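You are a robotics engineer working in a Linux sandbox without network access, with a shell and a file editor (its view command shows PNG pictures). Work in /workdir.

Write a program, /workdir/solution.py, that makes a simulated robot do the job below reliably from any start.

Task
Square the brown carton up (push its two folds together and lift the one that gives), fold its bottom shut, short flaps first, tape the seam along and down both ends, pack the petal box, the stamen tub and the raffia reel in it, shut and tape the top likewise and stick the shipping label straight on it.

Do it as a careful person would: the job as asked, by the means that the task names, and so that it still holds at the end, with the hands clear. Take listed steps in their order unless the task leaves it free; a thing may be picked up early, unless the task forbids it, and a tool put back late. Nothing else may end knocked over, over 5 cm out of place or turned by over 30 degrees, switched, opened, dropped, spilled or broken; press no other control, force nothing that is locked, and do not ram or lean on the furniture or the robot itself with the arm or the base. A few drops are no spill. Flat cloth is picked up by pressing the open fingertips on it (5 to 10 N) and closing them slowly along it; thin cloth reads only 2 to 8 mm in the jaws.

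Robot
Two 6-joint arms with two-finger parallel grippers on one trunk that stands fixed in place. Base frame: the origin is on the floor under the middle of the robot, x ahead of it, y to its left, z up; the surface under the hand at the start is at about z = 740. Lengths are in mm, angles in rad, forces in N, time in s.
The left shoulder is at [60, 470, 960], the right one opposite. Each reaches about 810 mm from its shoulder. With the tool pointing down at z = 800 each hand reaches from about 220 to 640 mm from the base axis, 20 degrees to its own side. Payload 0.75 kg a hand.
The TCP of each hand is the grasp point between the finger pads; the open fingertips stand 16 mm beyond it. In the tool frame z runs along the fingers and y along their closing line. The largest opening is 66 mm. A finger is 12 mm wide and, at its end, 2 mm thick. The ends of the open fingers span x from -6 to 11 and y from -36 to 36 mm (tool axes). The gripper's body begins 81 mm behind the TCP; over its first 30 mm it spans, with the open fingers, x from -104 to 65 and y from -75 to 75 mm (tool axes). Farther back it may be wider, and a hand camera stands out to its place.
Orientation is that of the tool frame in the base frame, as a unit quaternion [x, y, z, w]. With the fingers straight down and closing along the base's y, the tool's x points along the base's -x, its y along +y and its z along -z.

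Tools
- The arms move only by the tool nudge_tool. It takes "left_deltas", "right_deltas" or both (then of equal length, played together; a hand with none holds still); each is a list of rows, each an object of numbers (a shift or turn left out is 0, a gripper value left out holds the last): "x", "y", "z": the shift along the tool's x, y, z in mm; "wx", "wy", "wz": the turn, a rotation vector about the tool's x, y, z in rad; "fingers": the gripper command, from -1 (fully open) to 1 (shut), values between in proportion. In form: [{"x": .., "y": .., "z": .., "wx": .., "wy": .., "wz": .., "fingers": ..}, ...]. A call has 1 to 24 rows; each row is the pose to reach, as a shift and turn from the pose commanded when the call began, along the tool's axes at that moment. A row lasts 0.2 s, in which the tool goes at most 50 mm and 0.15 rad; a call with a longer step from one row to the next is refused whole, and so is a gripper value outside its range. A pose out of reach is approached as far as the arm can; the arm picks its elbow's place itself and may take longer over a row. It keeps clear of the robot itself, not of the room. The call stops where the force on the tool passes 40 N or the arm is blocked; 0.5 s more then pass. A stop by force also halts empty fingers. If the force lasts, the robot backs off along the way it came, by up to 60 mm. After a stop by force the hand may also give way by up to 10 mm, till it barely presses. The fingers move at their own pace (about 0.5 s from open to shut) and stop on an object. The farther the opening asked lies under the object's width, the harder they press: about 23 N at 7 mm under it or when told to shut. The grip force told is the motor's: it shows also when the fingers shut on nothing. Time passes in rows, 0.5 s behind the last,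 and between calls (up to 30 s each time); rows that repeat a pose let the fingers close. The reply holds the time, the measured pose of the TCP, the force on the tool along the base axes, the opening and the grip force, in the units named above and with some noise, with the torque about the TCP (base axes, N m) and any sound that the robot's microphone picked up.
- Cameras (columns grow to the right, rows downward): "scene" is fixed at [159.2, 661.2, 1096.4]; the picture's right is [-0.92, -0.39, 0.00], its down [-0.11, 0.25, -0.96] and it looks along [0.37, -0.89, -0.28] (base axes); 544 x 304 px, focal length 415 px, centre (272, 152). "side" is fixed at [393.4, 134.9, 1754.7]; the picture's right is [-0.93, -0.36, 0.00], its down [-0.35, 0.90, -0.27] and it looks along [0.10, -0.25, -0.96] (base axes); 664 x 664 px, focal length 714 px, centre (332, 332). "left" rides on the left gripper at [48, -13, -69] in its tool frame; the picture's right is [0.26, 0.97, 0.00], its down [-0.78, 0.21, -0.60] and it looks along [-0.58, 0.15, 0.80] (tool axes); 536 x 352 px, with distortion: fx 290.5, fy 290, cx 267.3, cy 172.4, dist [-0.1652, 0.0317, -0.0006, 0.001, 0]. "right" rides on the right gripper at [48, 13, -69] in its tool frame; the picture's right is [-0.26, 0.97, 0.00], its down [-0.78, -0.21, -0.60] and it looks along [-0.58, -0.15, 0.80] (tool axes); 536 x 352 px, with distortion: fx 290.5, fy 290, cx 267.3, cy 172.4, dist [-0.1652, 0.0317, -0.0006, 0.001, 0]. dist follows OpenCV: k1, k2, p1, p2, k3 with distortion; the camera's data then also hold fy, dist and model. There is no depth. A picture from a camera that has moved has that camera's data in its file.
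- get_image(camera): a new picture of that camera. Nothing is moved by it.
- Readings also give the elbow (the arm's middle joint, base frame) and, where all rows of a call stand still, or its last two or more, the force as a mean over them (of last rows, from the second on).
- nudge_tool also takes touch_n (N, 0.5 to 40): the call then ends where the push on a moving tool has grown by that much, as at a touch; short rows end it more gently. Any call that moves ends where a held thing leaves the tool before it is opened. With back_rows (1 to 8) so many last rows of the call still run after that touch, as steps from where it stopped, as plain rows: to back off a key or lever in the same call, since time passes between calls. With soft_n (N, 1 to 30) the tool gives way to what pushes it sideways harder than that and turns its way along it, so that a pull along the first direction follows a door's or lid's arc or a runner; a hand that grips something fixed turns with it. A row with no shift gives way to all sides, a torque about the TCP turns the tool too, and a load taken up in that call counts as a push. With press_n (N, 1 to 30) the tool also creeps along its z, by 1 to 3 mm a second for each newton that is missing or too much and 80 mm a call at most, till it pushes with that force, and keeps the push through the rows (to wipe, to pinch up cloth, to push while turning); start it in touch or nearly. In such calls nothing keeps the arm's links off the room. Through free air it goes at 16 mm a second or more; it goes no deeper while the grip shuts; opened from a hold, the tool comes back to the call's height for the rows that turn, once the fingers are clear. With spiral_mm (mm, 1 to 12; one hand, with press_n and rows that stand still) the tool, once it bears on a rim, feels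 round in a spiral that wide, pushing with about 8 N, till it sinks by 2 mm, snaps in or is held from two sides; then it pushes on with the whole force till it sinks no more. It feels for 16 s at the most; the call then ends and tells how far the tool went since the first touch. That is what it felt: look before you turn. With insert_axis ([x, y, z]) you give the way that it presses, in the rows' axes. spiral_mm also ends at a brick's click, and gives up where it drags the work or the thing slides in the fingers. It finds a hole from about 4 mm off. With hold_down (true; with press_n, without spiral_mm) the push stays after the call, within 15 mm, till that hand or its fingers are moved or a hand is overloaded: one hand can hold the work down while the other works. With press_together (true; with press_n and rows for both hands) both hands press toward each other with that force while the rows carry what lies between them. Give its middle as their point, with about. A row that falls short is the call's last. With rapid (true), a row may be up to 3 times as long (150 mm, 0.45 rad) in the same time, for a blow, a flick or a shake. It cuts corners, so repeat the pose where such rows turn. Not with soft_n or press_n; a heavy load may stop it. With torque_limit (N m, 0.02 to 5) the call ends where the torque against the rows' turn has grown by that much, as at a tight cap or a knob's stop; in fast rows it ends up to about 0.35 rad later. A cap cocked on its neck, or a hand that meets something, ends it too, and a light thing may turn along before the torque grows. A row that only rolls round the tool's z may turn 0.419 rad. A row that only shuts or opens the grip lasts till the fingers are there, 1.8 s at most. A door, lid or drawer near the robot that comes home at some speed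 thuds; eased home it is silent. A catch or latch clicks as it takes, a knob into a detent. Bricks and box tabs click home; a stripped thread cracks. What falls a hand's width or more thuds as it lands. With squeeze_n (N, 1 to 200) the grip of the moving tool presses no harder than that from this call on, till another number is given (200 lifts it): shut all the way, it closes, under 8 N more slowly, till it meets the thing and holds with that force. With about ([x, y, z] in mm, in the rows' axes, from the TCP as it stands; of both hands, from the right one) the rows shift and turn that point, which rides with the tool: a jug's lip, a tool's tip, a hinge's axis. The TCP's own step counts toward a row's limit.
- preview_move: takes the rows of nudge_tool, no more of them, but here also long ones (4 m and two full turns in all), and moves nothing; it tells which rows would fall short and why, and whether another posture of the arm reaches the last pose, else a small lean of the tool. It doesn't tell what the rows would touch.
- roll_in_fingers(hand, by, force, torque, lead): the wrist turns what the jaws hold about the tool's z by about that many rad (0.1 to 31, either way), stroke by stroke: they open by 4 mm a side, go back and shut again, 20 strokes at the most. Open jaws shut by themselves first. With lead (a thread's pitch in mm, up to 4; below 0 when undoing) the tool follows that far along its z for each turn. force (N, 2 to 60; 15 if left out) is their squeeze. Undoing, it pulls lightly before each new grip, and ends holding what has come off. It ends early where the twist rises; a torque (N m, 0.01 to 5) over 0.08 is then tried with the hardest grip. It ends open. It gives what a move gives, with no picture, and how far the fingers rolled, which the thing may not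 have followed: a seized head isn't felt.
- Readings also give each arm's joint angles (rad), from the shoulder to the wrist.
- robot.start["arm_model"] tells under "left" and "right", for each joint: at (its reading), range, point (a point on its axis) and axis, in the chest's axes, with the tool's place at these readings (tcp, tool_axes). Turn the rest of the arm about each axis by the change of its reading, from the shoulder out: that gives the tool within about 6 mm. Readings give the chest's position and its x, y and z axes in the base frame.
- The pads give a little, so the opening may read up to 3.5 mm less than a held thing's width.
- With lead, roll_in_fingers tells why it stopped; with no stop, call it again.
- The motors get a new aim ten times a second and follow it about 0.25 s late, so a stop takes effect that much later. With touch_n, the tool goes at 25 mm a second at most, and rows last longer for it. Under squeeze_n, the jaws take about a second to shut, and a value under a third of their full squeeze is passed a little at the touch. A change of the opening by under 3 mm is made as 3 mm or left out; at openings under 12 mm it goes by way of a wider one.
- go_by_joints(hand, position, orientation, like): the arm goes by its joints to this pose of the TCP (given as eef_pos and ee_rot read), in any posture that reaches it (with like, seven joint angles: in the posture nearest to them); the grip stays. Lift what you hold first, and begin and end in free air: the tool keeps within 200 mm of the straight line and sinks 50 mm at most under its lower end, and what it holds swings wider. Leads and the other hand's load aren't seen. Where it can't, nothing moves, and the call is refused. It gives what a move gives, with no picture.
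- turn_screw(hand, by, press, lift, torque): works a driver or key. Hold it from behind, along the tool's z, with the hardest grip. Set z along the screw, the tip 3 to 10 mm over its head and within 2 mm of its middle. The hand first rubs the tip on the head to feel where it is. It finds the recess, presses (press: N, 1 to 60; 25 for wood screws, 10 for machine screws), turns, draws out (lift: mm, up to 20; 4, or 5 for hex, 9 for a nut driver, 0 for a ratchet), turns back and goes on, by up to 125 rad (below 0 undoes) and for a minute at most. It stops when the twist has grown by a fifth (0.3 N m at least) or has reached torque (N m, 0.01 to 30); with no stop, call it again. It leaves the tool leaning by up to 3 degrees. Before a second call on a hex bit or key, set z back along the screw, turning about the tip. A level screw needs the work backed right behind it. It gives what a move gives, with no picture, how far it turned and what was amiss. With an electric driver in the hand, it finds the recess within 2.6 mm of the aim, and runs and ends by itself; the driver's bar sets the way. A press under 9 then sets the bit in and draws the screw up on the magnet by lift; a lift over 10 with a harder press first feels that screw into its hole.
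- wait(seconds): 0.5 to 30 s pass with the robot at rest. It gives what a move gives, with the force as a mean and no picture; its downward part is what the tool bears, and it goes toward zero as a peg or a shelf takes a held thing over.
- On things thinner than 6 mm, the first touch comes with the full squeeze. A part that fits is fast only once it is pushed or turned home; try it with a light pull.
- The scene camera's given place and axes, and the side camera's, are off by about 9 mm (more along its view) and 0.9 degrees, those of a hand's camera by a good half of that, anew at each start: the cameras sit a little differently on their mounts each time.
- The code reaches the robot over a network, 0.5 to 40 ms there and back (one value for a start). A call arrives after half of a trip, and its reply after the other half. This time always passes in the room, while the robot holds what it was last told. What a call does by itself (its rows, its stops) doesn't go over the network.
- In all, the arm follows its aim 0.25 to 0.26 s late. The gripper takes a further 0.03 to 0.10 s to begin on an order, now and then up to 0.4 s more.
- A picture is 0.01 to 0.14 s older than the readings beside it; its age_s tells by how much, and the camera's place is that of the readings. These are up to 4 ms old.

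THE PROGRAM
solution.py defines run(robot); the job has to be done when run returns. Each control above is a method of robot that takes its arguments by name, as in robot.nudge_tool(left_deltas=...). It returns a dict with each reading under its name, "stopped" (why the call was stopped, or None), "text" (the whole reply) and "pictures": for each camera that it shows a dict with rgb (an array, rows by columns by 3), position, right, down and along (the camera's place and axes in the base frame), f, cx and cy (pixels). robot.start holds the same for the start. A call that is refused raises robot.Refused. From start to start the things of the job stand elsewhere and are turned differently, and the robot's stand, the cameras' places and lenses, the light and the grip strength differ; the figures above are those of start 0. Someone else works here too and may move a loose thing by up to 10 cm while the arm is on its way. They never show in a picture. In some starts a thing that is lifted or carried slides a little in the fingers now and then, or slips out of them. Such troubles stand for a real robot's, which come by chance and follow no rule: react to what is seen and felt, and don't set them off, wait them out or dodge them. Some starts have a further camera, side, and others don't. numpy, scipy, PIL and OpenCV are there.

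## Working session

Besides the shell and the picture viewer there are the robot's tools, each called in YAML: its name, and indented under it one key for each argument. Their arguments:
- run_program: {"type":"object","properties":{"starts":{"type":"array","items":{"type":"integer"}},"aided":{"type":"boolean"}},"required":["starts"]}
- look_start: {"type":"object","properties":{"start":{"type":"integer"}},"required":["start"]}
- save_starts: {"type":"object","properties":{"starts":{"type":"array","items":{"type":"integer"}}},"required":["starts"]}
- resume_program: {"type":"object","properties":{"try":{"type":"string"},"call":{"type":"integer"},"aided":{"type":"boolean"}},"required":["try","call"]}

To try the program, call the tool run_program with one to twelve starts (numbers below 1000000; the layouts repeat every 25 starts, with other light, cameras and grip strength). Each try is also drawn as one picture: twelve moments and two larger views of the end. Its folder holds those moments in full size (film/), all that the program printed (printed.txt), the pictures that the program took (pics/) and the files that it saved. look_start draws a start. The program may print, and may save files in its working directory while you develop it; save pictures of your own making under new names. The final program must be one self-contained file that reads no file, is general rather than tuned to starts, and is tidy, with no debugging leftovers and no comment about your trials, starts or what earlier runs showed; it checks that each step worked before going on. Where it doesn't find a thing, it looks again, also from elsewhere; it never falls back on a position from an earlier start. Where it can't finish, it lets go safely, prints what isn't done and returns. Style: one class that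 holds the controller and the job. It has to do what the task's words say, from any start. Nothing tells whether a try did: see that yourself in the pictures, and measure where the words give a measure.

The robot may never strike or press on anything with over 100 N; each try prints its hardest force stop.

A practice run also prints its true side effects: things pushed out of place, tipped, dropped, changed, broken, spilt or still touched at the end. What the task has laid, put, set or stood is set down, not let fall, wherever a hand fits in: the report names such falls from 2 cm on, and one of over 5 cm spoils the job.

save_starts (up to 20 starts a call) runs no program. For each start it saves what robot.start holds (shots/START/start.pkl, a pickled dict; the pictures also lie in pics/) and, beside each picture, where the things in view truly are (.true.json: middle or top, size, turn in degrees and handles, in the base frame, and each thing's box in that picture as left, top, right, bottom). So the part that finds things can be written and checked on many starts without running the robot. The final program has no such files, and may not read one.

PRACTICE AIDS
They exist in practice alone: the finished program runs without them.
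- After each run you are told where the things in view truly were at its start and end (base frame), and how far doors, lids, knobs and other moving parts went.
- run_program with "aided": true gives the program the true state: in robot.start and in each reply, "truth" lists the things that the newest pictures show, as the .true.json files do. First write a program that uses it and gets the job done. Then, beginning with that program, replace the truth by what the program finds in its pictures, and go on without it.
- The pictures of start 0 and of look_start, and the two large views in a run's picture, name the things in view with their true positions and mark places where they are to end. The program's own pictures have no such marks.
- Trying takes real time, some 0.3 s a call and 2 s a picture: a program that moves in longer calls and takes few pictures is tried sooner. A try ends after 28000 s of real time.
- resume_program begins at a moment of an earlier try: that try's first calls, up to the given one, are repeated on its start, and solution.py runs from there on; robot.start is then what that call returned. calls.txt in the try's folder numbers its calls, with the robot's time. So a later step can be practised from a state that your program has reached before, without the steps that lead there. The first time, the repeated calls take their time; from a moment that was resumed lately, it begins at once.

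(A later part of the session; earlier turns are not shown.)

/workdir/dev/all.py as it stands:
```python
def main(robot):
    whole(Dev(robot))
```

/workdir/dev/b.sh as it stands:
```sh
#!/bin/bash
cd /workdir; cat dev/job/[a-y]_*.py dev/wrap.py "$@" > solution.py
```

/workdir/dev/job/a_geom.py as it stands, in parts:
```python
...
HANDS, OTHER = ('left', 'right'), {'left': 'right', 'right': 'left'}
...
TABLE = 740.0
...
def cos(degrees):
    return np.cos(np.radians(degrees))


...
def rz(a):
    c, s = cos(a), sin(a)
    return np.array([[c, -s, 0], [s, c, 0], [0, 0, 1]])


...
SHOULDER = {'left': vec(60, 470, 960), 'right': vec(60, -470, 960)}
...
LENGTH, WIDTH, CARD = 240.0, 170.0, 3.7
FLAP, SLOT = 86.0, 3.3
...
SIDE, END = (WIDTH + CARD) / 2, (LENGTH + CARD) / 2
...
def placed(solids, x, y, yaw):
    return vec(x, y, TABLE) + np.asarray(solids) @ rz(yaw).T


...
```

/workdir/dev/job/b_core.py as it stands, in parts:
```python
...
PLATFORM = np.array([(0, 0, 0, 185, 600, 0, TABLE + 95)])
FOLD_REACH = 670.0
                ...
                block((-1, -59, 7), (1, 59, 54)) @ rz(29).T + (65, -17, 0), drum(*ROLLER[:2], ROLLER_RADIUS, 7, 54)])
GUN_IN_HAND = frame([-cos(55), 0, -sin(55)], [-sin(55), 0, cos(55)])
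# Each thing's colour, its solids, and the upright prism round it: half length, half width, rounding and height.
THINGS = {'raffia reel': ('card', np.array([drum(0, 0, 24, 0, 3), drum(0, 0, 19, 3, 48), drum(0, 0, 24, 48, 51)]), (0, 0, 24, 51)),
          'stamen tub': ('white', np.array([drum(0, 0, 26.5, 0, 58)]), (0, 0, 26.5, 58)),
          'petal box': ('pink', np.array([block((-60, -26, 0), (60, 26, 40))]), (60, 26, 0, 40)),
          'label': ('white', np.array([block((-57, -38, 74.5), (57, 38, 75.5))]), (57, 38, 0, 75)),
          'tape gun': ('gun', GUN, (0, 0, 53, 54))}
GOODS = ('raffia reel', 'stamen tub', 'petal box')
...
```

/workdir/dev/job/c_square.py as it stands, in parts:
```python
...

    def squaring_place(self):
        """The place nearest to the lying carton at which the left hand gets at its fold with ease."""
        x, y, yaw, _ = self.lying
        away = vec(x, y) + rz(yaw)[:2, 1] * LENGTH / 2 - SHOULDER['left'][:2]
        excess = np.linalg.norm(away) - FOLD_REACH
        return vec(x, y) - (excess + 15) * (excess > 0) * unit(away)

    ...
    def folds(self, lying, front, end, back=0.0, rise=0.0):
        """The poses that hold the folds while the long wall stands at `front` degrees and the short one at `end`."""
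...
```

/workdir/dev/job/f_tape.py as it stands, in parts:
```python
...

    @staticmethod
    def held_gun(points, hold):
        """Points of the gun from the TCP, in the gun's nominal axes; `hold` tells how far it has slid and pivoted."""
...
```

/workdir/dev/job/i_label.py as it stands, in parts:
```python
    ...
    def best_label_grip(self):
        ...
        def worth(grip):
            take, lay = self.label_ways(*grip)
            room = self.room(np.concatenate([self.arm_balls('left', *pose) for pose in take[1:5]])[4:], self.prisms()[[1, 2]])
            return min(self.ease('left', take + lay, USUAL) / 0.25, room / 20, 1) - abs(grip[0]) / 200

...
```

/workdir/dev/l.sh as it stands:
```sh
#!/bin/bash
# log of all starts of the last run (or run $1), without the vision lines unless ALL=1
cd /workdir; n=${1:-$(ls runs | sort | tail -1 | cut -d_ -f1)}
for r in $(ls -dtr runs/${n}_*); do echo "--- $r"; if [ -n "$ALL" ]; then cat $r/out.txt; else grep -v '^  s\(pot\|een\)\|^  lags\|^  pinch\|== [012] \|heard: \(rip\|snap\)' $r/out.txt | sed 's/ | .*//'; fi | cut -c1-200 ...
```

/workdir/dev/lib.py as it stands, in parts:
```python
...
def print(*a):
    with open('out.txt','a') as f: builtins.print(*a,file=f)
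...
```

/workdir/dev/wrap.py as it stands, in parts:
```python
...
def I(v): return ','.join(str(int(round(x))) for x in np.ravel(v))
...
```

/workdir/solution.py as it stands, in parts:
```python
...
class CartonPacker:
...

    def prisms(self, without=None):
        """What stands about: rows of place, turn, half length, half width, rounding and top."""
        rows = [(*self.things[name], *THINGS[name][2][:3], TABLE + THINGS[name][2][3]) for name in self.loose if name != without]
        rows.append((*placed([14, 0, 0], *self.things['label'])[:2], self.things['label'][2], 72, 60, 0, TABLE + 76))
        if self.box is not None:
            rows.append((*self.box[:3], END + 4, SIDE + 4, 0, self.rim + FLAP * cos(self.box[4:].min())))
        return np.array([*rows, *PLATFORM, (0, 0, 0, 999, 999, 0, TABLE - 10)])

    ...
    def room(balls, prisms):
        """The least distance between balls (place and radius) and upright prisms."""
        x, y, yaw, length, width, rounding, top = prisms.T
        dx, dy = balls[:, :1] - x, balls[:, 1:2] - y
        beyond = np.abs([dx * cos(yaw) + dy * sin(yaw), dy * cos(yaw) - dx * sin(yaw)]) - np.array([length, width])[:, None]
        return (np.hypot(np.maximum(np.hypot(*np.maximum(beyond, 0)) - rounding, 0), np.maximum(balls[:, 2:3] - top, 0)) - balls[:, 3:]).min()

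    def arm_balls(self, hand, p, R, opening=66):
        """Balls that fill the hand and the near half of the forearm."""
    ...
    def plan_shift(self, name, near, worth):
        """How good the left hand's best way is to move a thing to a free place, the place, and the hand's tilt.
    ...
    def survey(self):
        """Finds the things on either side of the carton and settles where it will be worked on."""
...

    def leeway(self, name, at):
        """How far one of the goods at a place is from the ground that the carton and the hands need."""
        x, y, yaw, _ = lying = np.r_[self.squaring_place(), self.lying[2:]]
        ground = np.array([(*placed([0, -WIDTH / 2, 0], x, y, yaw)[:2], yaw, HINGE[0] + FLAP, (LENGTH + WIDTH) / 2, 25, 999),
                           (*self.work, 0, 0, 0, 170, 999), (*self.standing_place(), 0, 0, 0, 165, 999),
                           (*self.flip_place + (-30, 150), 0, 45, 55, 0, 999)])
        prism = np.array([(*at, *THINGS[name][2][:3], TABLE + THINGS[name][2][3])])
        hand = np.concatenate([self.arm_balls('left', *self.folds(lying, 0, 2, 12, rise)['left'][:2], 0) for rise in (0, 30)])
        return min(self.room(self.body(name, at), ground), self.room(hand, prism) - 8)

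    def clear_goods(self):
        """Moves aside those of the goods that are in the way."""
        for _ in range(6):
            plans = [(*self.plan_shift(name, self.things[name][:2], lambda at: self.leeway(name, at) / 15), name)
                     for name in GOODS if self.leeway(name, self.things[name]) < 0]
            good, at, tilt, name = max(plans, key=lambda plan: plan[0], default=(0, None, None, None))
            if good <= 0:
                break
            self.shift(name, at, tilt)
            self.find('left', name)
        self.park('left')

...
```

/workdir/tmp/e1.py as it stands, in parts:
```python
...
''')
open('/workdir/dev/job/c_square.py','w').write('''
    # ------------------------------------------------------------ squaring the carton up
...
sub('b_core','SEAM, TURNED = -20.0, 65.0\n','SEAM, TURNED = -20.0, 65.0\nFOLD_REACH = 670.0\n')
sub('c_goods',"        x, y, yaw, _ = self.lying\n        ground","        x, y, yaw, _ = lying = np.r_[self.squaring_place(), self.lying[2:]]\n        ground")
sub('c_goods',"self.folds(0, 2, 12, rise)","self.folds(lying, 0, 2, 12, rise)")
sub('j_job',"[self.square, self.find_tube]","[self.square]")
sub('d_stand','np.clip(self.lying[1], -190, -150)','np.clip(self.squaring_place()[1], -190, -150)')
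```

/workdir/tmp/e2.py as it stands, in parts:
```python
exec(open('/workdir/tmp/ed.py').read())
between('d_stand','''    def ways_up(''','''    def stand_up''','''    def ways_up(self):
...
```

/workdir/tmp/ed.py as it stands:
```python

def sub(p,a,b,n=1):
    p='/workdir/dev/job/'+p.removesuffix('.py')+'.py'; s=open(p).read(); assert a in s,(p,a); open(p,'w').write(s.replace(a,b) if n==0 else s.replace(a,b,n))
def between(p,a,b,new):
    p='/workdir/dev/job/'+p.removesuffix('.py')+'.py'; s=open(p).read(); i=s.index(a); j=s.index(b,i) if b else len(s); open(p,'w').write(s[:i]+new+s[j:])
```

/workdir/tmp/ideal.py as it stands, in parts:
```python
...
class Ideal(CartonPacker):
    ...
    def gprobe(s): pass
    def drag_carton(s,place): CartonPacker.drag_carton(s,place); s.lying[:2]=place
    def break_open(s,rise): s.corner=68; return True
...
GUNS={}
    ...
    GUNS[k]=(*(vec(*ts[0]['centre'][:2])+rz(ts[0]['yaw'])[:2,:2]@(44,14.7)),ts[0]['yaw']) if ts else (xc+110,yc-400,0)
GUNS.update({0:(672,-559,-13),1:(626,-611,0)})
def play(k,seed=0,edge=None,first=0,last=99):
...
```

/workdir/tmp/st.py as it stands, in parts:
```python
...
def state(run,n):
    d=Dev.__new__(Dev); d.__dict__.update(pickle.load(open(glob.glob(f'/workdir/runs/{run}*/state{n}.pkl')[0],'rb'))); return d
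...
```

View /workdir/runs/118_start7/film.png

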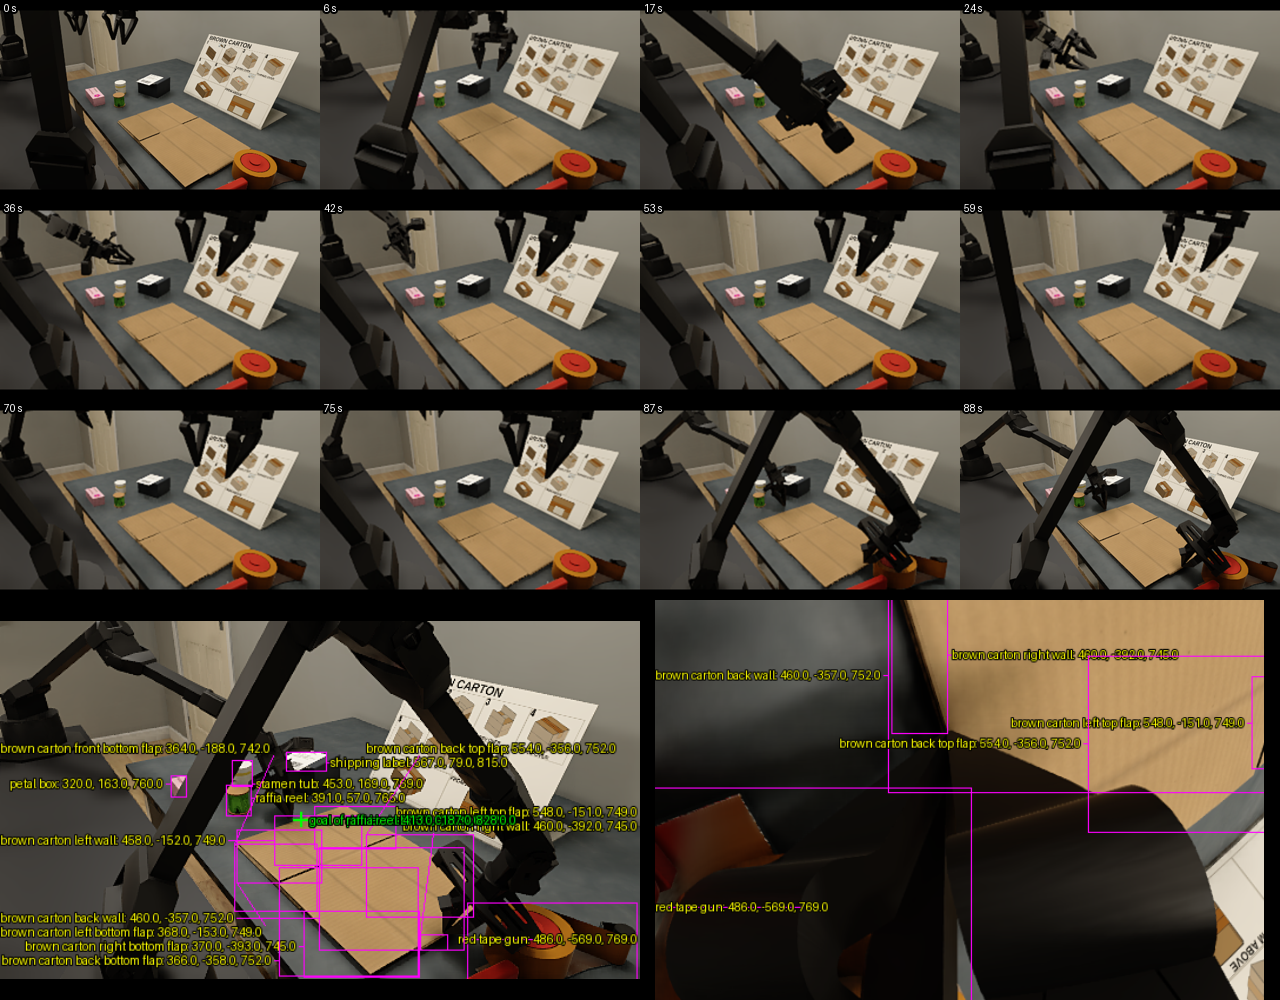

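```bash
cd /workdir; cat dev/off.py | head -30; cat > tmp/o9.py <<'E'
exec(open('/workdir/tmp/ideal.py').read().split("if __name__")[0])
GUNS.update({7:(514,-539,-7)})
GP=np.array([(0,0,0,0,0,53,58),(-130,-27,0,68,10,0,46),(78,-20,20,18,52,0,54)],float)
for k in range(25):
    d=Ideal(k); d.survey()
    g=d.things['tape gun']
    P=np.array([(*placed([*r[:2],0],*g)[:2],g[2]+r[2],*r[3:6],TABLE+r[6]) for r in GP])
    ly=np.r_[d.squaring_place(),d.lying[2:]]
    f=d.folds(ly,0,2,12,2)
    br=d.arm_balls('right',*f['right'][:2],0); bl=d.arm_balls('left',*f['left'][:2],0)
    d.loose=[]
    print(k,I(d.lying),'->',I(ly[:2]),'edge',d.edge,'gun',I(g),I(g[:2]-d.lying[:2]),'R',round(d.room(br,P)),'L',round(d.room(bl,d.prisms()[:1])),'label',I(d.things['label']))
E
python3 tmp/o9.py
```

```text
"""offline helpers: loads the job code and the views that a run saved"""
import glob,re,sys,os
exec(''.join(open(f).read() for f in sorted(glob.glob('/workdir/dev/job/[a-y]_*.py'))+['/workdir/dev/wrap.py']),globals())
log=print
class Replay:
    def __init__(s,r): s.start=r
    def get_image(s,camera): return s.start
def load(run,ns=None):
    run=glob.glob(f'/workdir/runs/{run}*')[0]
    ns=ns or sorted(int(re.findall(r'view(\d+)',f)[0]) for f in glob.glob(run+'/view*.pkl')); V=[]
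    for n in ns:
        D=pickle.load(open(f'{run}/view{n}.pkl','rb')); d=CartonPacker(Replay(D['reading'])); h=list(D['reading']['pictures'])[0]
        v=d.view(h); v['n']=n; v['truth']=D['truth']; V.append(v); d.error=D['error']; d.table_tone=D['tone']
    return d,V
def picture(v):
    g=np.exp(np.stack([v['tone'][...,1],0*v['light'],v['tone'][...,0]],-1)); g=g/g.mean(2,keepdims=True)*(v['light'][...,None]+4)-4
    return (255*np.clip(g/255,0,1)**0.8).astype(np.uint8)
def overlay(d,v,solids,colour=None,cam=None,zoom=1):
    im=cv2.resize(picture(v),None,fx=zoom,fy=zoom); cam=cam or d.camera(v); m=outline(cam,solids)
    if not len(m): return im
    px=locate(cam,solids,m); o=find_edges(d.shows(v,colour),d.clear(v,colour),px,m[:,3:],3) if colour else np.zeros(len(m))
    for p,k in zip(px,o): cv2.circle(im,tuple(np.round(((p+.5)*zoom-.5)*16).astype(int)),16,(0,255,0) if abs(k)<1.5 else (0,0,255),-1,shift=4)
    return im
sys.path.insert(0,'/workdir/tmp'); from mont import mont
0 514,-193,-12,2 -> 467,-140 edge 346 gun 672,-559,-13 158,-366 R 51 L 24 label 615,104,2
1 392,-128,17,2 -> 392,-128 edge 254 gun 626,-611,0 234,-483 R 81 L 82 label 582,106,25
2 435,-215,0,2 -> 422,-196 edge 258 gun 545,-615,0 110,-400 R 31 L 11 label 549,55,0
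3 535,-165,0,2 -> 504,-131 edge 346 gun 604,-555,0 69,-390 R 32 L 24 label 649,105,0
4 481,-191,3,2 -> 465,-170 edge 250 gun 591,-591,0 110,-400 R 33 L 18 label 535,132,34
5 434,-282,27,2 -> 405,-224 edge 298 gun 562,-616,-14 128,-334 R 5 L 118 label 590,54,1
6 499,-199,15,2 -> 480,-173 edge 350 gun 609,-599,0 110,-400 R 5 L 4 label 562,56,1
7 458,-187,1,2 -> 458,-187 edge 300 gun 514,-539,-7 56,-352 R -14 L 20 label 567,79,20
8 395,-196,-1,2 -> 395,-196 edge 250 gun 505,-596,0 110,-400 R 21 L 67 label 535,145,-22
9 433,-36,-14,2 -> 433,-36 edge 250 gun 543,-436,0 110,-400 R 27 L 49 label 560,308,-28
10 485,-115,0,2 -> 485,-115 edge 300 gun 554,-504,0 69,-389 R 8 L 8 label 599,155,0
11 516,-50,4,2 -> 516,-50 edge 350 gun 626,-450,0 110,-400 R 16 L 4 label 622,204,-13
12 476,-81,11,2 -> 476,-81 edge 300 gun 586,-481,0 110,-400 R 5 L 4 label 553,159,-10
13 484,-89,4,2 -> 484,-89 edge 300 gun 594,-489,0 110,-400 R 16 L 4 label 585,124,37
14 447,-156,2,2 -> 447,-156 edge 250 gun 557,-556,0 110,-400 R 21 L 23 label 579,133,-8
15 500,-205,-15,2 -> 451,-147 edge 350 gun 610,-605,0 110,-400 R 92 L 38 label 630,144,-19
16 403,-209,30,2 -> 403,-209 edge 250 gun 513,-609,0 110,-400 R 16 L 59 label 515,60,1
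17 507,-146,-6,2 -> 492,-130 edge 350 gun 617,-546,0 110,-400 R 30 L -7 label 573,155,13
18 388,-218,0,2 -> 388,-218 edge 250 gun 498,-618,0 110,-400 R 21 L 49 label 503,118,2
19 385,-165,0,2 -> 385,-165 edge 250 gun 495,-565,0 110,-400 R 21 L 8 label 499,105,0
20 489,-201,11,2 -> 471,-176 edge 300 gun 599,-601,0 110,-400 R 6 L 69 label 636,147,-18
21 452,-134,25,2 -> 452,-134 edge 300 gun 509,-542,10 57,-408 R 22 L 6 label 525,128,-13
22 435,-15,0,2 -> 435,-15 edge 250 gun 504,-404,0 69,-389 R 8 L 8 label 549,255,0
23 531,-194,-4,2 -> 485,-141 edge 350 gun 641,-594,0 110,-400 R 58 L -5 label 585,87,30
24 435,-107,8,2 -> 435,-107 edge 250 gun 545,-507,0 110,-400 R 5 L 36 label 586,195,-6
```

```bash
cd /workdir; python3 - <<'E'
exec(open('/workdir/tmp/ed.py').read())
sub('b_core','''GUN_IN_HAND =''','''# Upright prisms round the gun and the label feeder: place, turn, half length, half width, rounding and height.
FIXTURES = {'tape gun': [(0, 0, 0, 0, 0, 53, 58), (-130, -27, 0, 68, 10, 0, 46), (78, -20, 20, 18, 52, 0, 54)],
            'label': [(14, 0, 0, 72, 60, 0, 76)]}
GUN_IN_HAND =''')
between('c_goods','    def prisms(self','    @staticmethod\n    def room','''    def fixtures(self):
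        """Prisms round the tape gun and the label feeder."""
        return np.array([(*placed([x, y, 0], *self.things[name])[:2], self.things[name][2] + yaw, *size, TABLE + height)
                         for name, prisms in FIXTURES.items() for x, y, yaw, *size, height in prisms])

    def box_prism(self):
        return *self.box[:3], END + 4, SIDE + 4, 0, self.rim + FLAP * cos(self.box[4:].min())

    def prisms(self, without=None):
        """What stands about, and last the table: rows of place, turn, half length, half width, rounding and top."""
        goods = [(*self.things[name], *THINGS[name][2][:3], TABLE + THINGS[name][2][3]) for name in self.loose if name != without]
        carton = [] if self.box is None else [self.box_prism()]
        return np.array([*goods, *carton, *self.fixtures(), *PLATFORM, (0, 0, 0, 999, 999, 0, TABLE - 10)])

''')
sub('i_label','self.prisms()[[1, 2]]','np.array([self.box_prism(), *PLATFORM])')
sub('c_goods','''    def leeway(self, name, at):
        """How far one of the goods at a place is from the ground that the carton and the hands need."""
        x, y, yaw, _ = lying = np.r_[self.squaring_place(), self.lying[2:]]
''','''    def leeway(self, name, at, lying):
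        """How far one of the goods at a place is from the ground that the carton and the hands need."""
        x, y, yaw, _ = lying
''')
sub('c_goods','''        for _ in range(6):
            plans = [(*self.plan_shift(name, self.things[name][:2], lambda at: self.leeway(name, at) / 15), name)
                     for name in GOODS if self.leeway(name, self.things[name]) < 0]''','''        lying = np.r_[self.squaring_place(), self.lying[2:]]
        for _ in range(6):
            plans = [(*self.plan_shift(name, self.things[name][:2], lambda at: self.leeway(name, at, lying) / 15), name)
                     for name in GOODS if self.leeway(name, self.things[name], lying) < 0]''')
between('c_square','    def squaring_place(self):','    def drag_carton','''    def fold_room(self, place):
        """By how many mm the hands would reach the folds, clear of the gun and the feeder, if the carton lay at a place."""
        lying, fixtures = np.r_[place, self.lying[2:]], self.fixtures()
        away = place + rz(lying[2])[:2, 1] * LENGTH / 2 - SHOULDER['left'][:2]
        spare = min(FOLD_REACH - np.linalg.norm(away), place[0] - max(self.edge + 95, 375)) * 0.7
        if spare < -30:
            return spare
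        poses = self.folds(lying, 0, 2, 12, 2)
        rim = placed([(x, y, 5) for x in (-135, 135) for y in np.linspace(-290, 120, 12)], *lying[:3])
        return min(spare, self.room(np.c_[rim, np.zeros(len(rim))], fixtures),
                   *(self.room(self.arm_balls(hand, *poses[hand][:2], 0), fixtures) - 3 * (hand == 'right') for hand in HANDS))

    def squaring_place(self):
        """Where the carton is best squared: where it lies, if that will do."""
        if self.fold_room(self.lying[:2]) >= 0:
            return self.lying[:2]
        shifts = np.array(list(itertools.product(range(-120, 81, 10), range(-80, 141, 10))), float)
        return self.lying[:2] + max(shifts, key=lambda by: min(self.fold_room(self.lying[:2] + by), 12) - np.linalg.norm(by) / 25)

''')
E
cat > tmp/o9.py <<'E'
exec(open('/workdir/tmp/ideal.py').read().split("if __name__")[0])
for k in range(25):
    d=Ideal(k); d.survey(); t=time.time(); p=d.squaring_place()
    print(k,I(d.lying),'->',I(p),I(p-d.lying[:2]),'edge',d.edge,round(d.fold_room(d.lying[:2])),round(d.fold_room(p)),round(time.time()-t,1))
E
sed -i 's/GUNS.update({0:(672,-559,-13),1:(626,-611,0)})/GUNS.update({0:(672,-559,-13),1:(626,-611,0),7:(514,-539,-7)})/' tmp/ideal.py; python3 tmp/o9.py
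```

```text
0 514,-193,-12,2 -> 464,-133 -50,60 edge 346 -39 15 0.3
1 392,-128,17,2 -> 392,-128 0,0 edge 254 12 12 0.0
2 435,-215,0,2 -> 435,-185 0,30 edge 258 -6 11 0.4
3 535,-165,0,2 -> 495,-135 -40,30 edge 346 -21 13 0.4
4 481,-191,3,2 -> 471,-161 -10,30 edge 250 -8 13 0.4
5 434,-282,27,2 -> 434,-202 0,80 edge 298 -35 13 0.2
6 499,-199,15,2 -> 469,-159 -30,40 edge 350 -12 4 0.3
7 458,-187,1,2 -> 418,-177 -40,10 edge 300 -17 13 0.4
8 395,-196,-1,2 -> 395,-196 0,0 edge 250 14 14 0.0
9 433,-36,-14,2 -> 433,-36 0,0 edge 250 24 24 0.0
10 485,-115,0,2 -> 485,-115 0,0 edge 300 5 5 0.0
11 516,-50,4,2 -> 516,-50 0,0 edge 350 4 4 0.0
12 476,-81,11,2 -> 476,-81 0,0 edge 300 2 2 0.0
13 484,-89,4,2 -> 484,-89 0,0 edge 300 4 4 0.0
14 447,-156,2,2 -> 447,-156 0,0 edge 250 18 18 0.0
15 500,-205,-15,2 -> 470,-125 -30,80 edge 350 -43 13 0.3
16 403,-209,30,2 -> 403,-209 0,0 edge 250 13 13 0.0
17 507,-146,-6,2 -> 467,-146 -40,0 edge 350 -6 14 0.4
18 388,-218,0,2 -> 388,-218 0,0 edge 250 9 9 0.0
19 385,-165,0,2 -> 385,-165 0,0 edge 250 7 7 0.0
20 489,-201,11,2 -> 449,-171 -40,30 edge 300 -11 14 0.4
21 452,-134,25,2 -> 452,-134 0,0 edge 300 6 6 0.0
22 435,-15,0,2 -> 435,-15 0,0 edge 250 5 5 0.0
23 531,-194,-4,2 -> 461,-154 -70,40 edge 350 -39 11 0.3
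24 435,-107,8,2 -> 435,-107 0,0 edge 250 2 2 0.0
```

```bash
cd /workdir; python3 tmp/ideal.py 1 7 2 5 17 23 | cut -c1-250; bash dev/b.sh dev/all.py
```

```text
7 410,-135 514,-539,-7
2 410,-135 545,-615,0
5 410,-135 562,-616,-14
17 450,-135 617,-546,0
23 450,-135 641,-594,0
```

run_program:
  starts: [7,6]
  aided: true

```text
start 7: the program ran to its end; ended at 455 s after 377 calls; force stops 1, the hardest at 41 N; side effects: carton front bottom is still touched; picture: runs/121_start7/film.png
truly, at the start (base frame, mm): brown carton middle [458.0, -187.0, 742.0], turned -89.0 degrees; petal box middle [320.0, 163.0, 760.0], turned -93.0 degrees; brown carton inside top [413.0, -187.0, 828.0], turned -89.0 degrees; stamen tub middle [453.0, 169.0, 769.0], turned -104.0 degrees; raffia reel middle [391.0, 57.0, 765.0], turned -75.0 degrees; shipping label middle [567.0, 79.0, 815.0], turned -70.0 degrees; brown carton left bottom flap middle [368.0, -153.0, 749.0], turned to 0.0 degrees (shut 90.0, open 0.0); brown carton front bottom flap middle [364.0, -188.0, 742.0], turned to 0.0 degrees (shut 90.0, open 0.0); brown carton left wall middle [458.0, -152.0, 749.0], turned to 2.0 degrees (shut 90.0, open 0.0); brown carton back bottom flap middle [366.0, -358.0, 752.0], turned to 0.0 degrees (shut 90.0, open 0.0); brown carton right bottom flap middle [370.0, -393.0, 745.0], turned to -0.0 degrees (shut 90.0, open 0.0); brown carton back wall middle [460.0, -357.0, 752.0], turned to 178.0 degrees (shut 90.0, open 0.0); brown carton left top flap middle [548.0, -151.0, 749.0], turned to 0.0 degrees (shut 90.0, open 0.0); brown carton front top flap middle [552.0, -186.0, 742.0], turned to 0.0 degrees (shut 90.0, open 0.0); brown carton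 right wall middle [460.0, -392.0, 745.0], turned to 2.0 degrees (shut 90.0, open 0.0); label feeder middle [592.0, 88.0, 777.0], turned -70.0 degrees
truly, at the end (base frame, mm): brown carton middle [498.0, -35.0, 876.0], turned 143.0 degrees; petal box middle [320.0, 163.0, 760.0], turned -93.0 degrees; raffia reel middle [401.0, 129.0, 765.0], turned -29.0 degrees; shipping label middle [567.0, 79.0, 815.0], turned -70.0 degrees; brown carton front bottom flap middle [472.0, -69.0, 927.0], turned to 89.6 degrees (shut 90.0, open 0.0); brown carton right bottom flap middle [383.0, -56.0, 923.0], turned to 89.7 degrees (shut 90.0, open 0.0); brown carton back wall middle [393.0, -173.0, 876.0], turned to 90.3 degrees (shut 90.0, open 0.0); brown carton back bottom flap middle [413.0, -146.0, 954.0], turned to 50.8 degrees (shut 90.0, open 0.0); brown carton right wall middle [348.0, -30.0, 876.0], turned to 89.7 degrees (shut 90.0, open 0.0); brown carton left bottom flap middle [508.0, -152.0, 923.0], turned to 89.7 degrees (shut 90.0, open 0.0); brown carton back top flap middle [394.0, -172.0, 783.0], turned to 2.2 degrees (shut 90.0, open 0.0); brown carton right top flap middle [349.0, -30.0, 787.0], turned to -0.0 degrees (shut 90.0, open 0.0); brown carton left wall middle [542.0, -178.0, 876.0], turned to 89.7 degrees (shut 90.0, open 0.0); brown carton left top flap middle [542.0, -178.0, 787.0], turned to 0.0 degrees (shut 90.0, open 0.0); label feeder middle [592.0, 88.0, 777.0], turned -70.0 degrees; red tape gun middle [466.0, -549.0, 769.0], turned -8.0 degrees
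truly, parts that move: brown carton left bottom flap turns from 90 (shut) to 0 (open) degrees: 0 at the start, 0 to 99 on the way, 89.7 at the end; brown carton front bottom flap turns from 90 (shut) to 0 (open) degrees: 0 at the start, -3.3 to 90.3 on the way, 89.6 at the end; brown carton left wall turns from 90 (shut) to 0 (open) degrees: 2 at the start, 2 to 135 on the way, 89.7 at the end; brown carton back bottom flap turns from 90 (shut) to 0 (open) degrees: 0 at the start, -8.2 to 90.3 on the way, 50.8 at the end; brown carton right bottom flap turns from 90 (shut) to 0 (open) degrees: -0 at the start, -0 to 100.6 on the way, 89.7 at the end; brown carton back wall turns from 90 (shut) to 0 (open) degrees: 178 at the start, 45 to 178 on the way, 90.3 at the end; brown carton left top flap turns from 90 (shut) to 0 (open) degrees: 0 at the start, 0 to 0 on the way, 0 at the end; brown carton front top flap turns from 90 (shut) to 0 (open) degrees: 0 at the start, -0.5 to 2.3 on the way, 1.6 at the end

start 6: the program ran to its end; ended at 1449 s after 1221 calls; force stops 0; side effects: none; picture: runs/121_start6/film.png
truly, at the start (base frame, mm): brown carton middle [499.0, -199.0, 742.0], turned -75.0 degrees; petal box middle [378.0, 9.0, 760.0], turned -88.0 degrees; brown carton inside top [456.0, -211.0, 828.0], turned -75.0 degrees; stamen tub middle [474.0, 130.0, 769.0], turned -70.0 degrees; raffia reel middle [483.0, 28.0, 765.0], turned -87.0 degrees; shipping label middle [562.0, 56.0, 815.0], turned -89.0 degrees; brown carton left bottom flap middle [403.0, -189.0, 749.0], turned to 0.0 degrees (shut 90.0, open 0.0); brown carton front bottom flap middle [408.0, -224.0, 742.0], turned to 0.0 degrees (shut 90.0, open 0.0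); brown carton left wall middle [490.0, -165.0, 749.0], turned to 2.0 degrees (shut 90.0, open 0.0); brown carton back bottom flap middle [452.0, -388.0, 752.0], turned to 0.0 degrees (shut 90.0, open 0.0); brown carton right bottom flap middle [465.0, -421.0, 745.0], turned to -0.0 degrees (shut 90.0, open 0.0); brown carton back wall middle [543.0, -363.0, 752.0], turned to 178.0 degrees (shut 90.0, open 0.0); brown carton left top flap middle [576.0, -142.0, 749.0], turned to 0.0 degrees (shut 90.0, open 0.0); brown carton front top flap middle [589.0, -175.0, 742.0], turned to 0.0 degrees (shut 90.0, open 0.0); brown carton back top flap middle [634.0, -339.0, 752.0], turned to 0.0 degrees (shut 90.0, open 0.0); label feeder middle [588.0, 56.0, 777.0], turned -89.0 degrees
truly, at the end (base frame, mm): brown carton middle [451.0, -53.0, 792.0], turned -20.0 degrees; shipping label middle [422.0, -87.0, 845.0], turned -111.0 degrees; brown carton left top flap middle [350.0, -108.0, 839.0], turned to 90.0 degrees (shut 90.0, open 0.0); brown carton front top flap middle [437.0, -94.0, 843.0], turned to 90.3 degrees (shut 90.0, open 0.0); brown carton back top flap middle [410.0, -177.0, 843.0], turned to 90.1 degrees (shut 90.0, open 0.0); brown carton right top flap middle [497.0, -163.0, 839.0], turned to 90.0 degrees (shut 90.0, open 0.0); brown carton left wall middle [309.0, -95.0, 792.0], turned to 88.8 degrees (shut 90.0, open 0.0); brown carton back wall middle [396.0, -218.0, 792.0], turned to 91.2 degrees (shut 90.0, open 0.0); brown carton right wall middle [538.0, -177.0, 792.0], turned to 88.8 degrees (shut 90.0, open 0.0); label feeder middle [588.0, 57.0, 777.0], turned -90.0 degrees
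truly, parts that move: brown carton left bottom flap turns from 90 (shut) to 0 (open) degrees: 0 at the start, 0 to 104 on the way, 89.7 at the end; brown carton front bottom flap turns from 90 (shut) to 0 (open) degrees: 0 at the start, -3.2 to 90.3 on the way, 90 at the end; brown carton left wall turns from 90 (shut) to 0 (open) degrees: 2 at the start, 2 to 135 on the way, 88.8 at the end; brown carton back bottom flap turns from 90 (shut) to 0 (open) degrees: 0 at the start, -8 to 90.3 on the way, 90 at the end; brown carton right bottom flap turns from 90 (shut) to 0 (open) degrees: -0 at the start, -0 to 101.7 on the way, 89.7 at the end; brown carton back wall turns from 90 (shut) to 0 (open) degrees: 178 at the start, 45 to 178 on the way, 91.2 at the end; brown carton left top flap turns from 90 (shut) to 0 (open) degrees: 0 at the start, -0.8 to 99.2 on the way, 90 at the end; brown carton front top flap turns from 90 (shut) to 0 (open) degrees: 0 at the start, -4.7 to 90.3 on the way, 90.3 at the end
```

```bash
cd /workdir; bash dev/l.sh
```

```text
--- runs/121_start7
calibrated [ 454.8 -182.1    0.1    2. ] 1996 138
edge 250.0
 pick left raffia reel [384.9  60.3  -0. ] 1 -31.589549988137264 15
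[411.3 410.6 409.9 410.1 410.1 409.1 409.5 409.  407.4 407.3 405.2 403.4]
== 3 square [163] t=177 w 69 B 0 0 0 -0 T ? 0 0 -0 (434,-167,742 -89 0)
== 4 stand_up [182] t=202 w 74 B 0 -2 0 -0 T ? 0 0 -0 (347,-99,877 -114 89)
== 5 prepare_bottom [223] t=251 w 86 B -2 3 51 -0 T ? -1 0 -0 (455,-55,876 160 89)
== 6 fold_shut [299] t=360 w 90 B 90 90 90 90 T 2 -0 ? -0 (445,-56,876 158 90)
RUNS 0 3
 stroke 67 95
  TEXT 376 ['stopped in row 4 (left hand): the force on the tool passed its limit at 41 N (the readings are from after the stop); the commanded pose is now the mea']
[376] l p=447,-24,946 e=0,0,0 F=-1,2,5 r p=361,-242,913 e=0,0,0 F=0,1,1 
== 7 tape [376] t=455 w 90 B 90 51 90 90 T ? 2 0 ? (498,-35,876 143 90)
TRACE RuntimeError('an arm was stopped on its way') 
   place_box: self.shove(stroke) 
   shove: self.settle(3, **way[2]) 
   settle: self.move(**goals, step=10) 
   check_stop: raise RuntimeError('an arm was stopped on its way')
--- runs/121_start6
calibrated [ 493.2 -197.6   14.8    2. ] 1862 162
edge 298.0
 pick left petal box [371.4   9.9 -88.4] 1 -88.3634536720571 15
 pick left raffia reel [476.5  27.6   3. ] 0.51 -6.7285680342279335 15
[411.3 408.9 409.1 408.3 408.  408.5 408.7 409.  408.3 408.4 409.7 408.9]
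[410.5 409.4 408.9 408.6 408.6 408.2 407.6 407.4 406.  404.3 403.5 401.1]
== 3 square [227] t=239 w 69 B 0 -0 0 0 T ? 0 1 ? (490,-141,742 -84 0)
== 4 stand_up [245] t=264 w 74 B 0 -1 0 0 T ? 0 1 0 (349,-90,877 -116 90)
== 5 prepare_bottom [286] t=312 w 87 B -0 2 53 0 T ? -0 1 0 (455,-54,877 161 90)
== 6 fold_shut [360] t=415 w 89 B 90 90 90 90 T 1 1 ? 0 (449,-58,876 159 90)
RUNS 7 3
 stroke 69 93
 stroke 70 90
 stroke 70 0
RUNS 7 2
== 7 tape [571] t=668 w 89 B 90 90 90 90 T 2 ? ? 0 (393,-225,876 -19 90)
 stroke 71 23
== 8 turn_over [616] t=732 w 89 B 90 90 90 90 T 1 -0 1 0 (414,-290,792 -176 90)
 pick left stamen tub [461.8 159.6   7.4] 1 -37.685875723040645 15
 pick right stamen tub [401.2 -10.1   4.1] 0.97 -6.571497062080397 34
 pick left raffia reel [540.2 170.7  -0. ] 1 -51.935011153736454 15
 pick right raffia reel [397.8  -9.   -1.5] 0.83 -6.237606154050866 33
 pick left petal box [361.3 111.5 -90.5] 1 -90.48714811414997 15
 pick right petal box [396.8  -8.8  -0.6] 1 -0.6341500420812665 16
== 9 pack [859] t=992 w 89 B 90 90 90 90 T 1 -0 1 0 (414,-290,792 -176 90)
== 10 prepare_top [877] t=1012 w 89 B 90 ? 90 90 T -2 -0 1 0 (391,-219,792 160 90)
== 11 fold_shut [951] t=1117 w 89 B 90 90 90 90 T 90 90 90 90 (385,-218,792 157 90)
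RUNS 7 3
 stroke 67 95
 stroke 68 92
 stroke 57 13
RUNS 7 3
== 12 tape [1157] t=1367 w 89 B ? 90 ? 90 T 90 90 90 90 (450,-56,792 -20 90)
 label grip (-15, -90)
== 13 label [1220] t=1449 w 89 B 90 90 90 90 T 90 90 90 90 (451,-53,792 -20 90)
```

```bash
cd /workdir; nproc; uptime; ls -la --time-style=full-iso runs/121_start7/state{1,100,376}.pkl runs/121_start6/state{1,100,360,571,859,1220}.pkl runs/121_start*/film.png | cut -c30-; awk '{print $4}' runs/121_start6/calls.txt | sort | uniq -c; du -sh runs/121_start6 runs; df -h /workdir | tail -1
```

```text
2
 21:57:39 up 10:47,  0 users,  load average: 0.15, 0.07, 0.02
091 1970-01-01 00:00:00.000000000 +0000 runs/121_start6/film.png
861 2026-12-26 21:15:10.952782572 +0000 runs/121_start6/state1.pkl
171 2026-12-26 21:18:09.979207631 +0000 runs/121_start6/state100.pkl
159 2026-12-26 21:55:06.612934940 +0000 runs/121_start6/state1220.pkl
990 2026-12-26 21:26:17.286128176 +0000 runs/121_start6/state360.pkl
389 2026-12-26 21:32:55.300493982 +0000 runs/121_start6/state571.pkl
151 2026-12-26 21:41:28.156279904 +0000 runs/121_start6/state859.pkl
586 1970-01-01 00:00:00.000000000 +0000 runs/121_start7/film.png
645 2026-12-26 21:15:10.263451503 +0000 runs/121_start7/state1.pkl
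525 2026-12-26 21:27:50.511024479 +0000 runs/121_start7/state376.pkl
    169 get_image
    207 go_by_joints
    716 nudge_tool
    129 wait
160M	runs/121_start6
2.5G	runs
/dev/vda        252G  4.9G   77G   6% /ls: cannot access 'runs/121_start7/state100.pkl': No such file or directory
```

View /workdir/runs/121_start6/film.png

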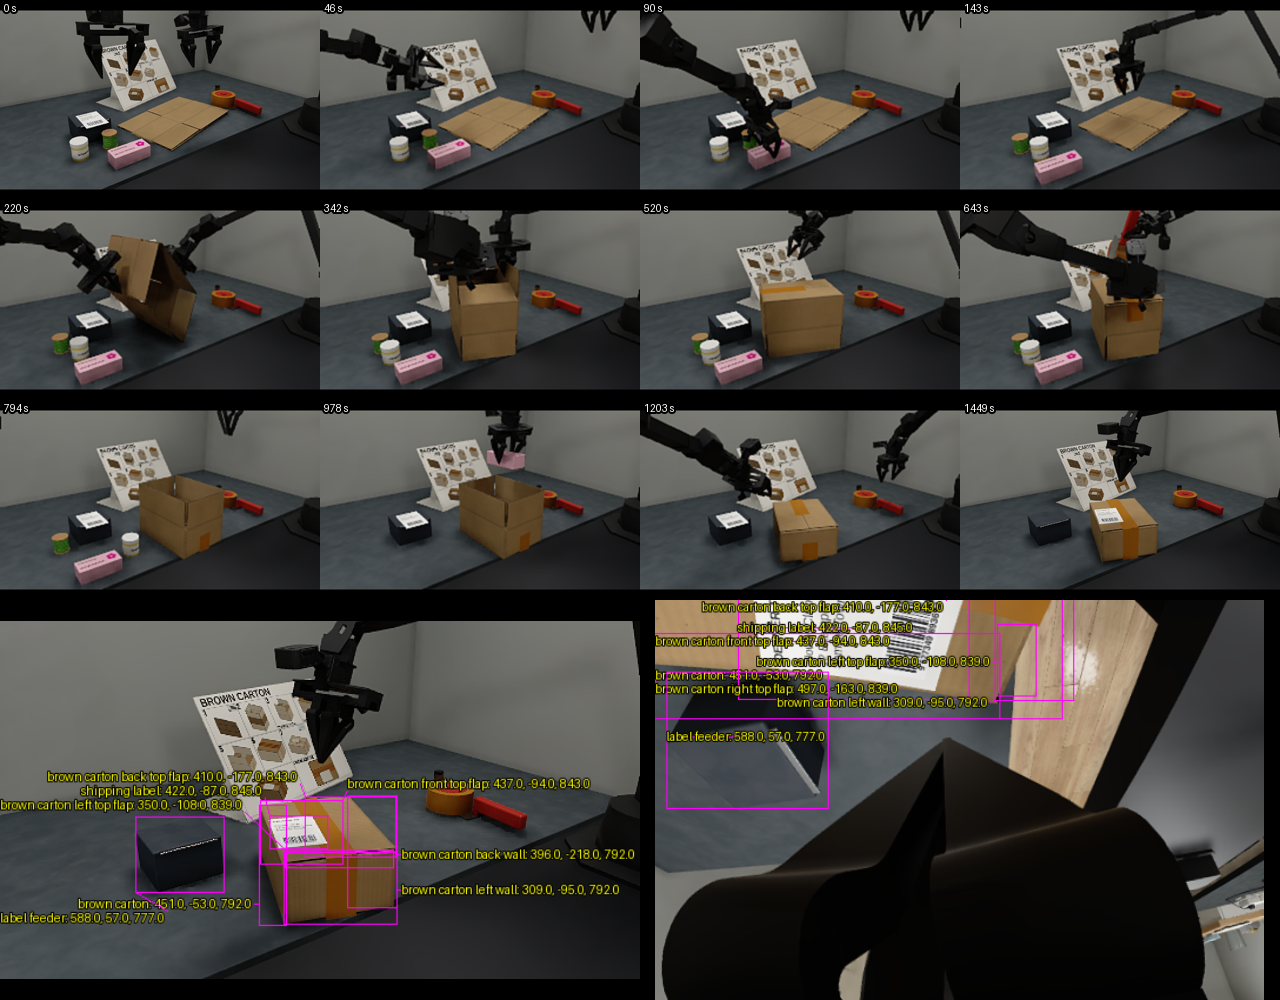

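```bash
cd /workdir; ls -la --time-style=full-iso runs/11[3-8]_start*/state1.pkl | cut -c30-; cat > tmp/rt.py <<'E'
import os,sys,glob,re,numpy as np
run=glob.glob(f'/workdir/runs/{sys.argv[1]}*')[0]
C=[l.split() for l in open(run+'/calls.txt')]; C={int(c[0]):(float(c[1]),c[3]) for c in C if c[0].isdigit()}
S=sorted((int(re.findall(r'state(\d+)',f)[0]),os.path.getmtime(f)) for f in glob.glob(run+'/state*.pkl'))
A=[];b=[]
for (n0,t0),(n1,t1) in zip(S,S[1:]):
    if n1 in C and n0 in C and 0<t1-t0<200:
        k=[C[n][1] for n in range(n0+1,n1+1)]
        A.append([k.count(x) for x in('nudge_tool','go_by_joints','wait','get_image')]+[C[n1][0]-C[n0][0],n1]); b.append(t1-t0)
A=np.array(A);b=np.array(b)
for lo,hi in((0,100),(100,360),(360,616),(616,860),(860,950),(950,1160),(1160,1300),(0,9999)):
    m=(A[:,5]>lo)&(A[:,5]<=hi)
    if m.sum()>8: print(lo,hi,np.round(np.linalg.lstsq(A[m,:5],b[m],rcond=None)[0],2),A[m,:5].sum(0).round(),round(b[m].sum()))
E
python3 tmp/rt.py 121_start6
```

```text
 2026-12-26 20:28:22.723196736 +0000 runs/117_start2/state1.pkl
 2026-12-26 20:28:21.860540877 +0000 runs/117_start3/state1.pkl
 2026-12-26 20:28:22.017843348 +0000 runs/117_start4/state1.pkl
 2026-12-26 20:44:14.753812880 +0000 runs/118_start6/state1.pkl
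 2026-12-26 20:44:15.428510470 +0000 runs/118_start7/state1.pkl
 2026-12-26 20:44:15.036825993 +0000 runs/118_start8/state1.pkl
0 100 [ 0.24 -1.01 -0.78  1.11  1.95] [18. 30. 23. 28. 98.] 179
100 360 [ 0.22  0.28 -0.15  1.16  1.31] [188.  31.  18.  23. 315.] 487
360 616 [-0.06 -0.73 -0.49  0.95  1.68] [150.  44.  26.  36. 317.] 507
616 860 [ 0.02 -0.07 -0.35  1.05  1.44] [128.  48.  30.  38. 260.] 405
860 950 [ 0.13 -0.05 -0.7   1.05  1.82] [ 67.  10.   6.   7. 123.] 235
950 1160 [ 0.15 -0.2  -0.43  0.98  1.72] [114.  38.  24.  34. 255.] 466
1160 1300 [-0.46 -1.11 -1.28  1.18  1.84] [51.  5.  2.  3. 79.] 118
0 9999 [ 0.01 -0.33 -0.46  1.04  1.63] [ 716.  206.  129.  169. 1448.] 2397
```

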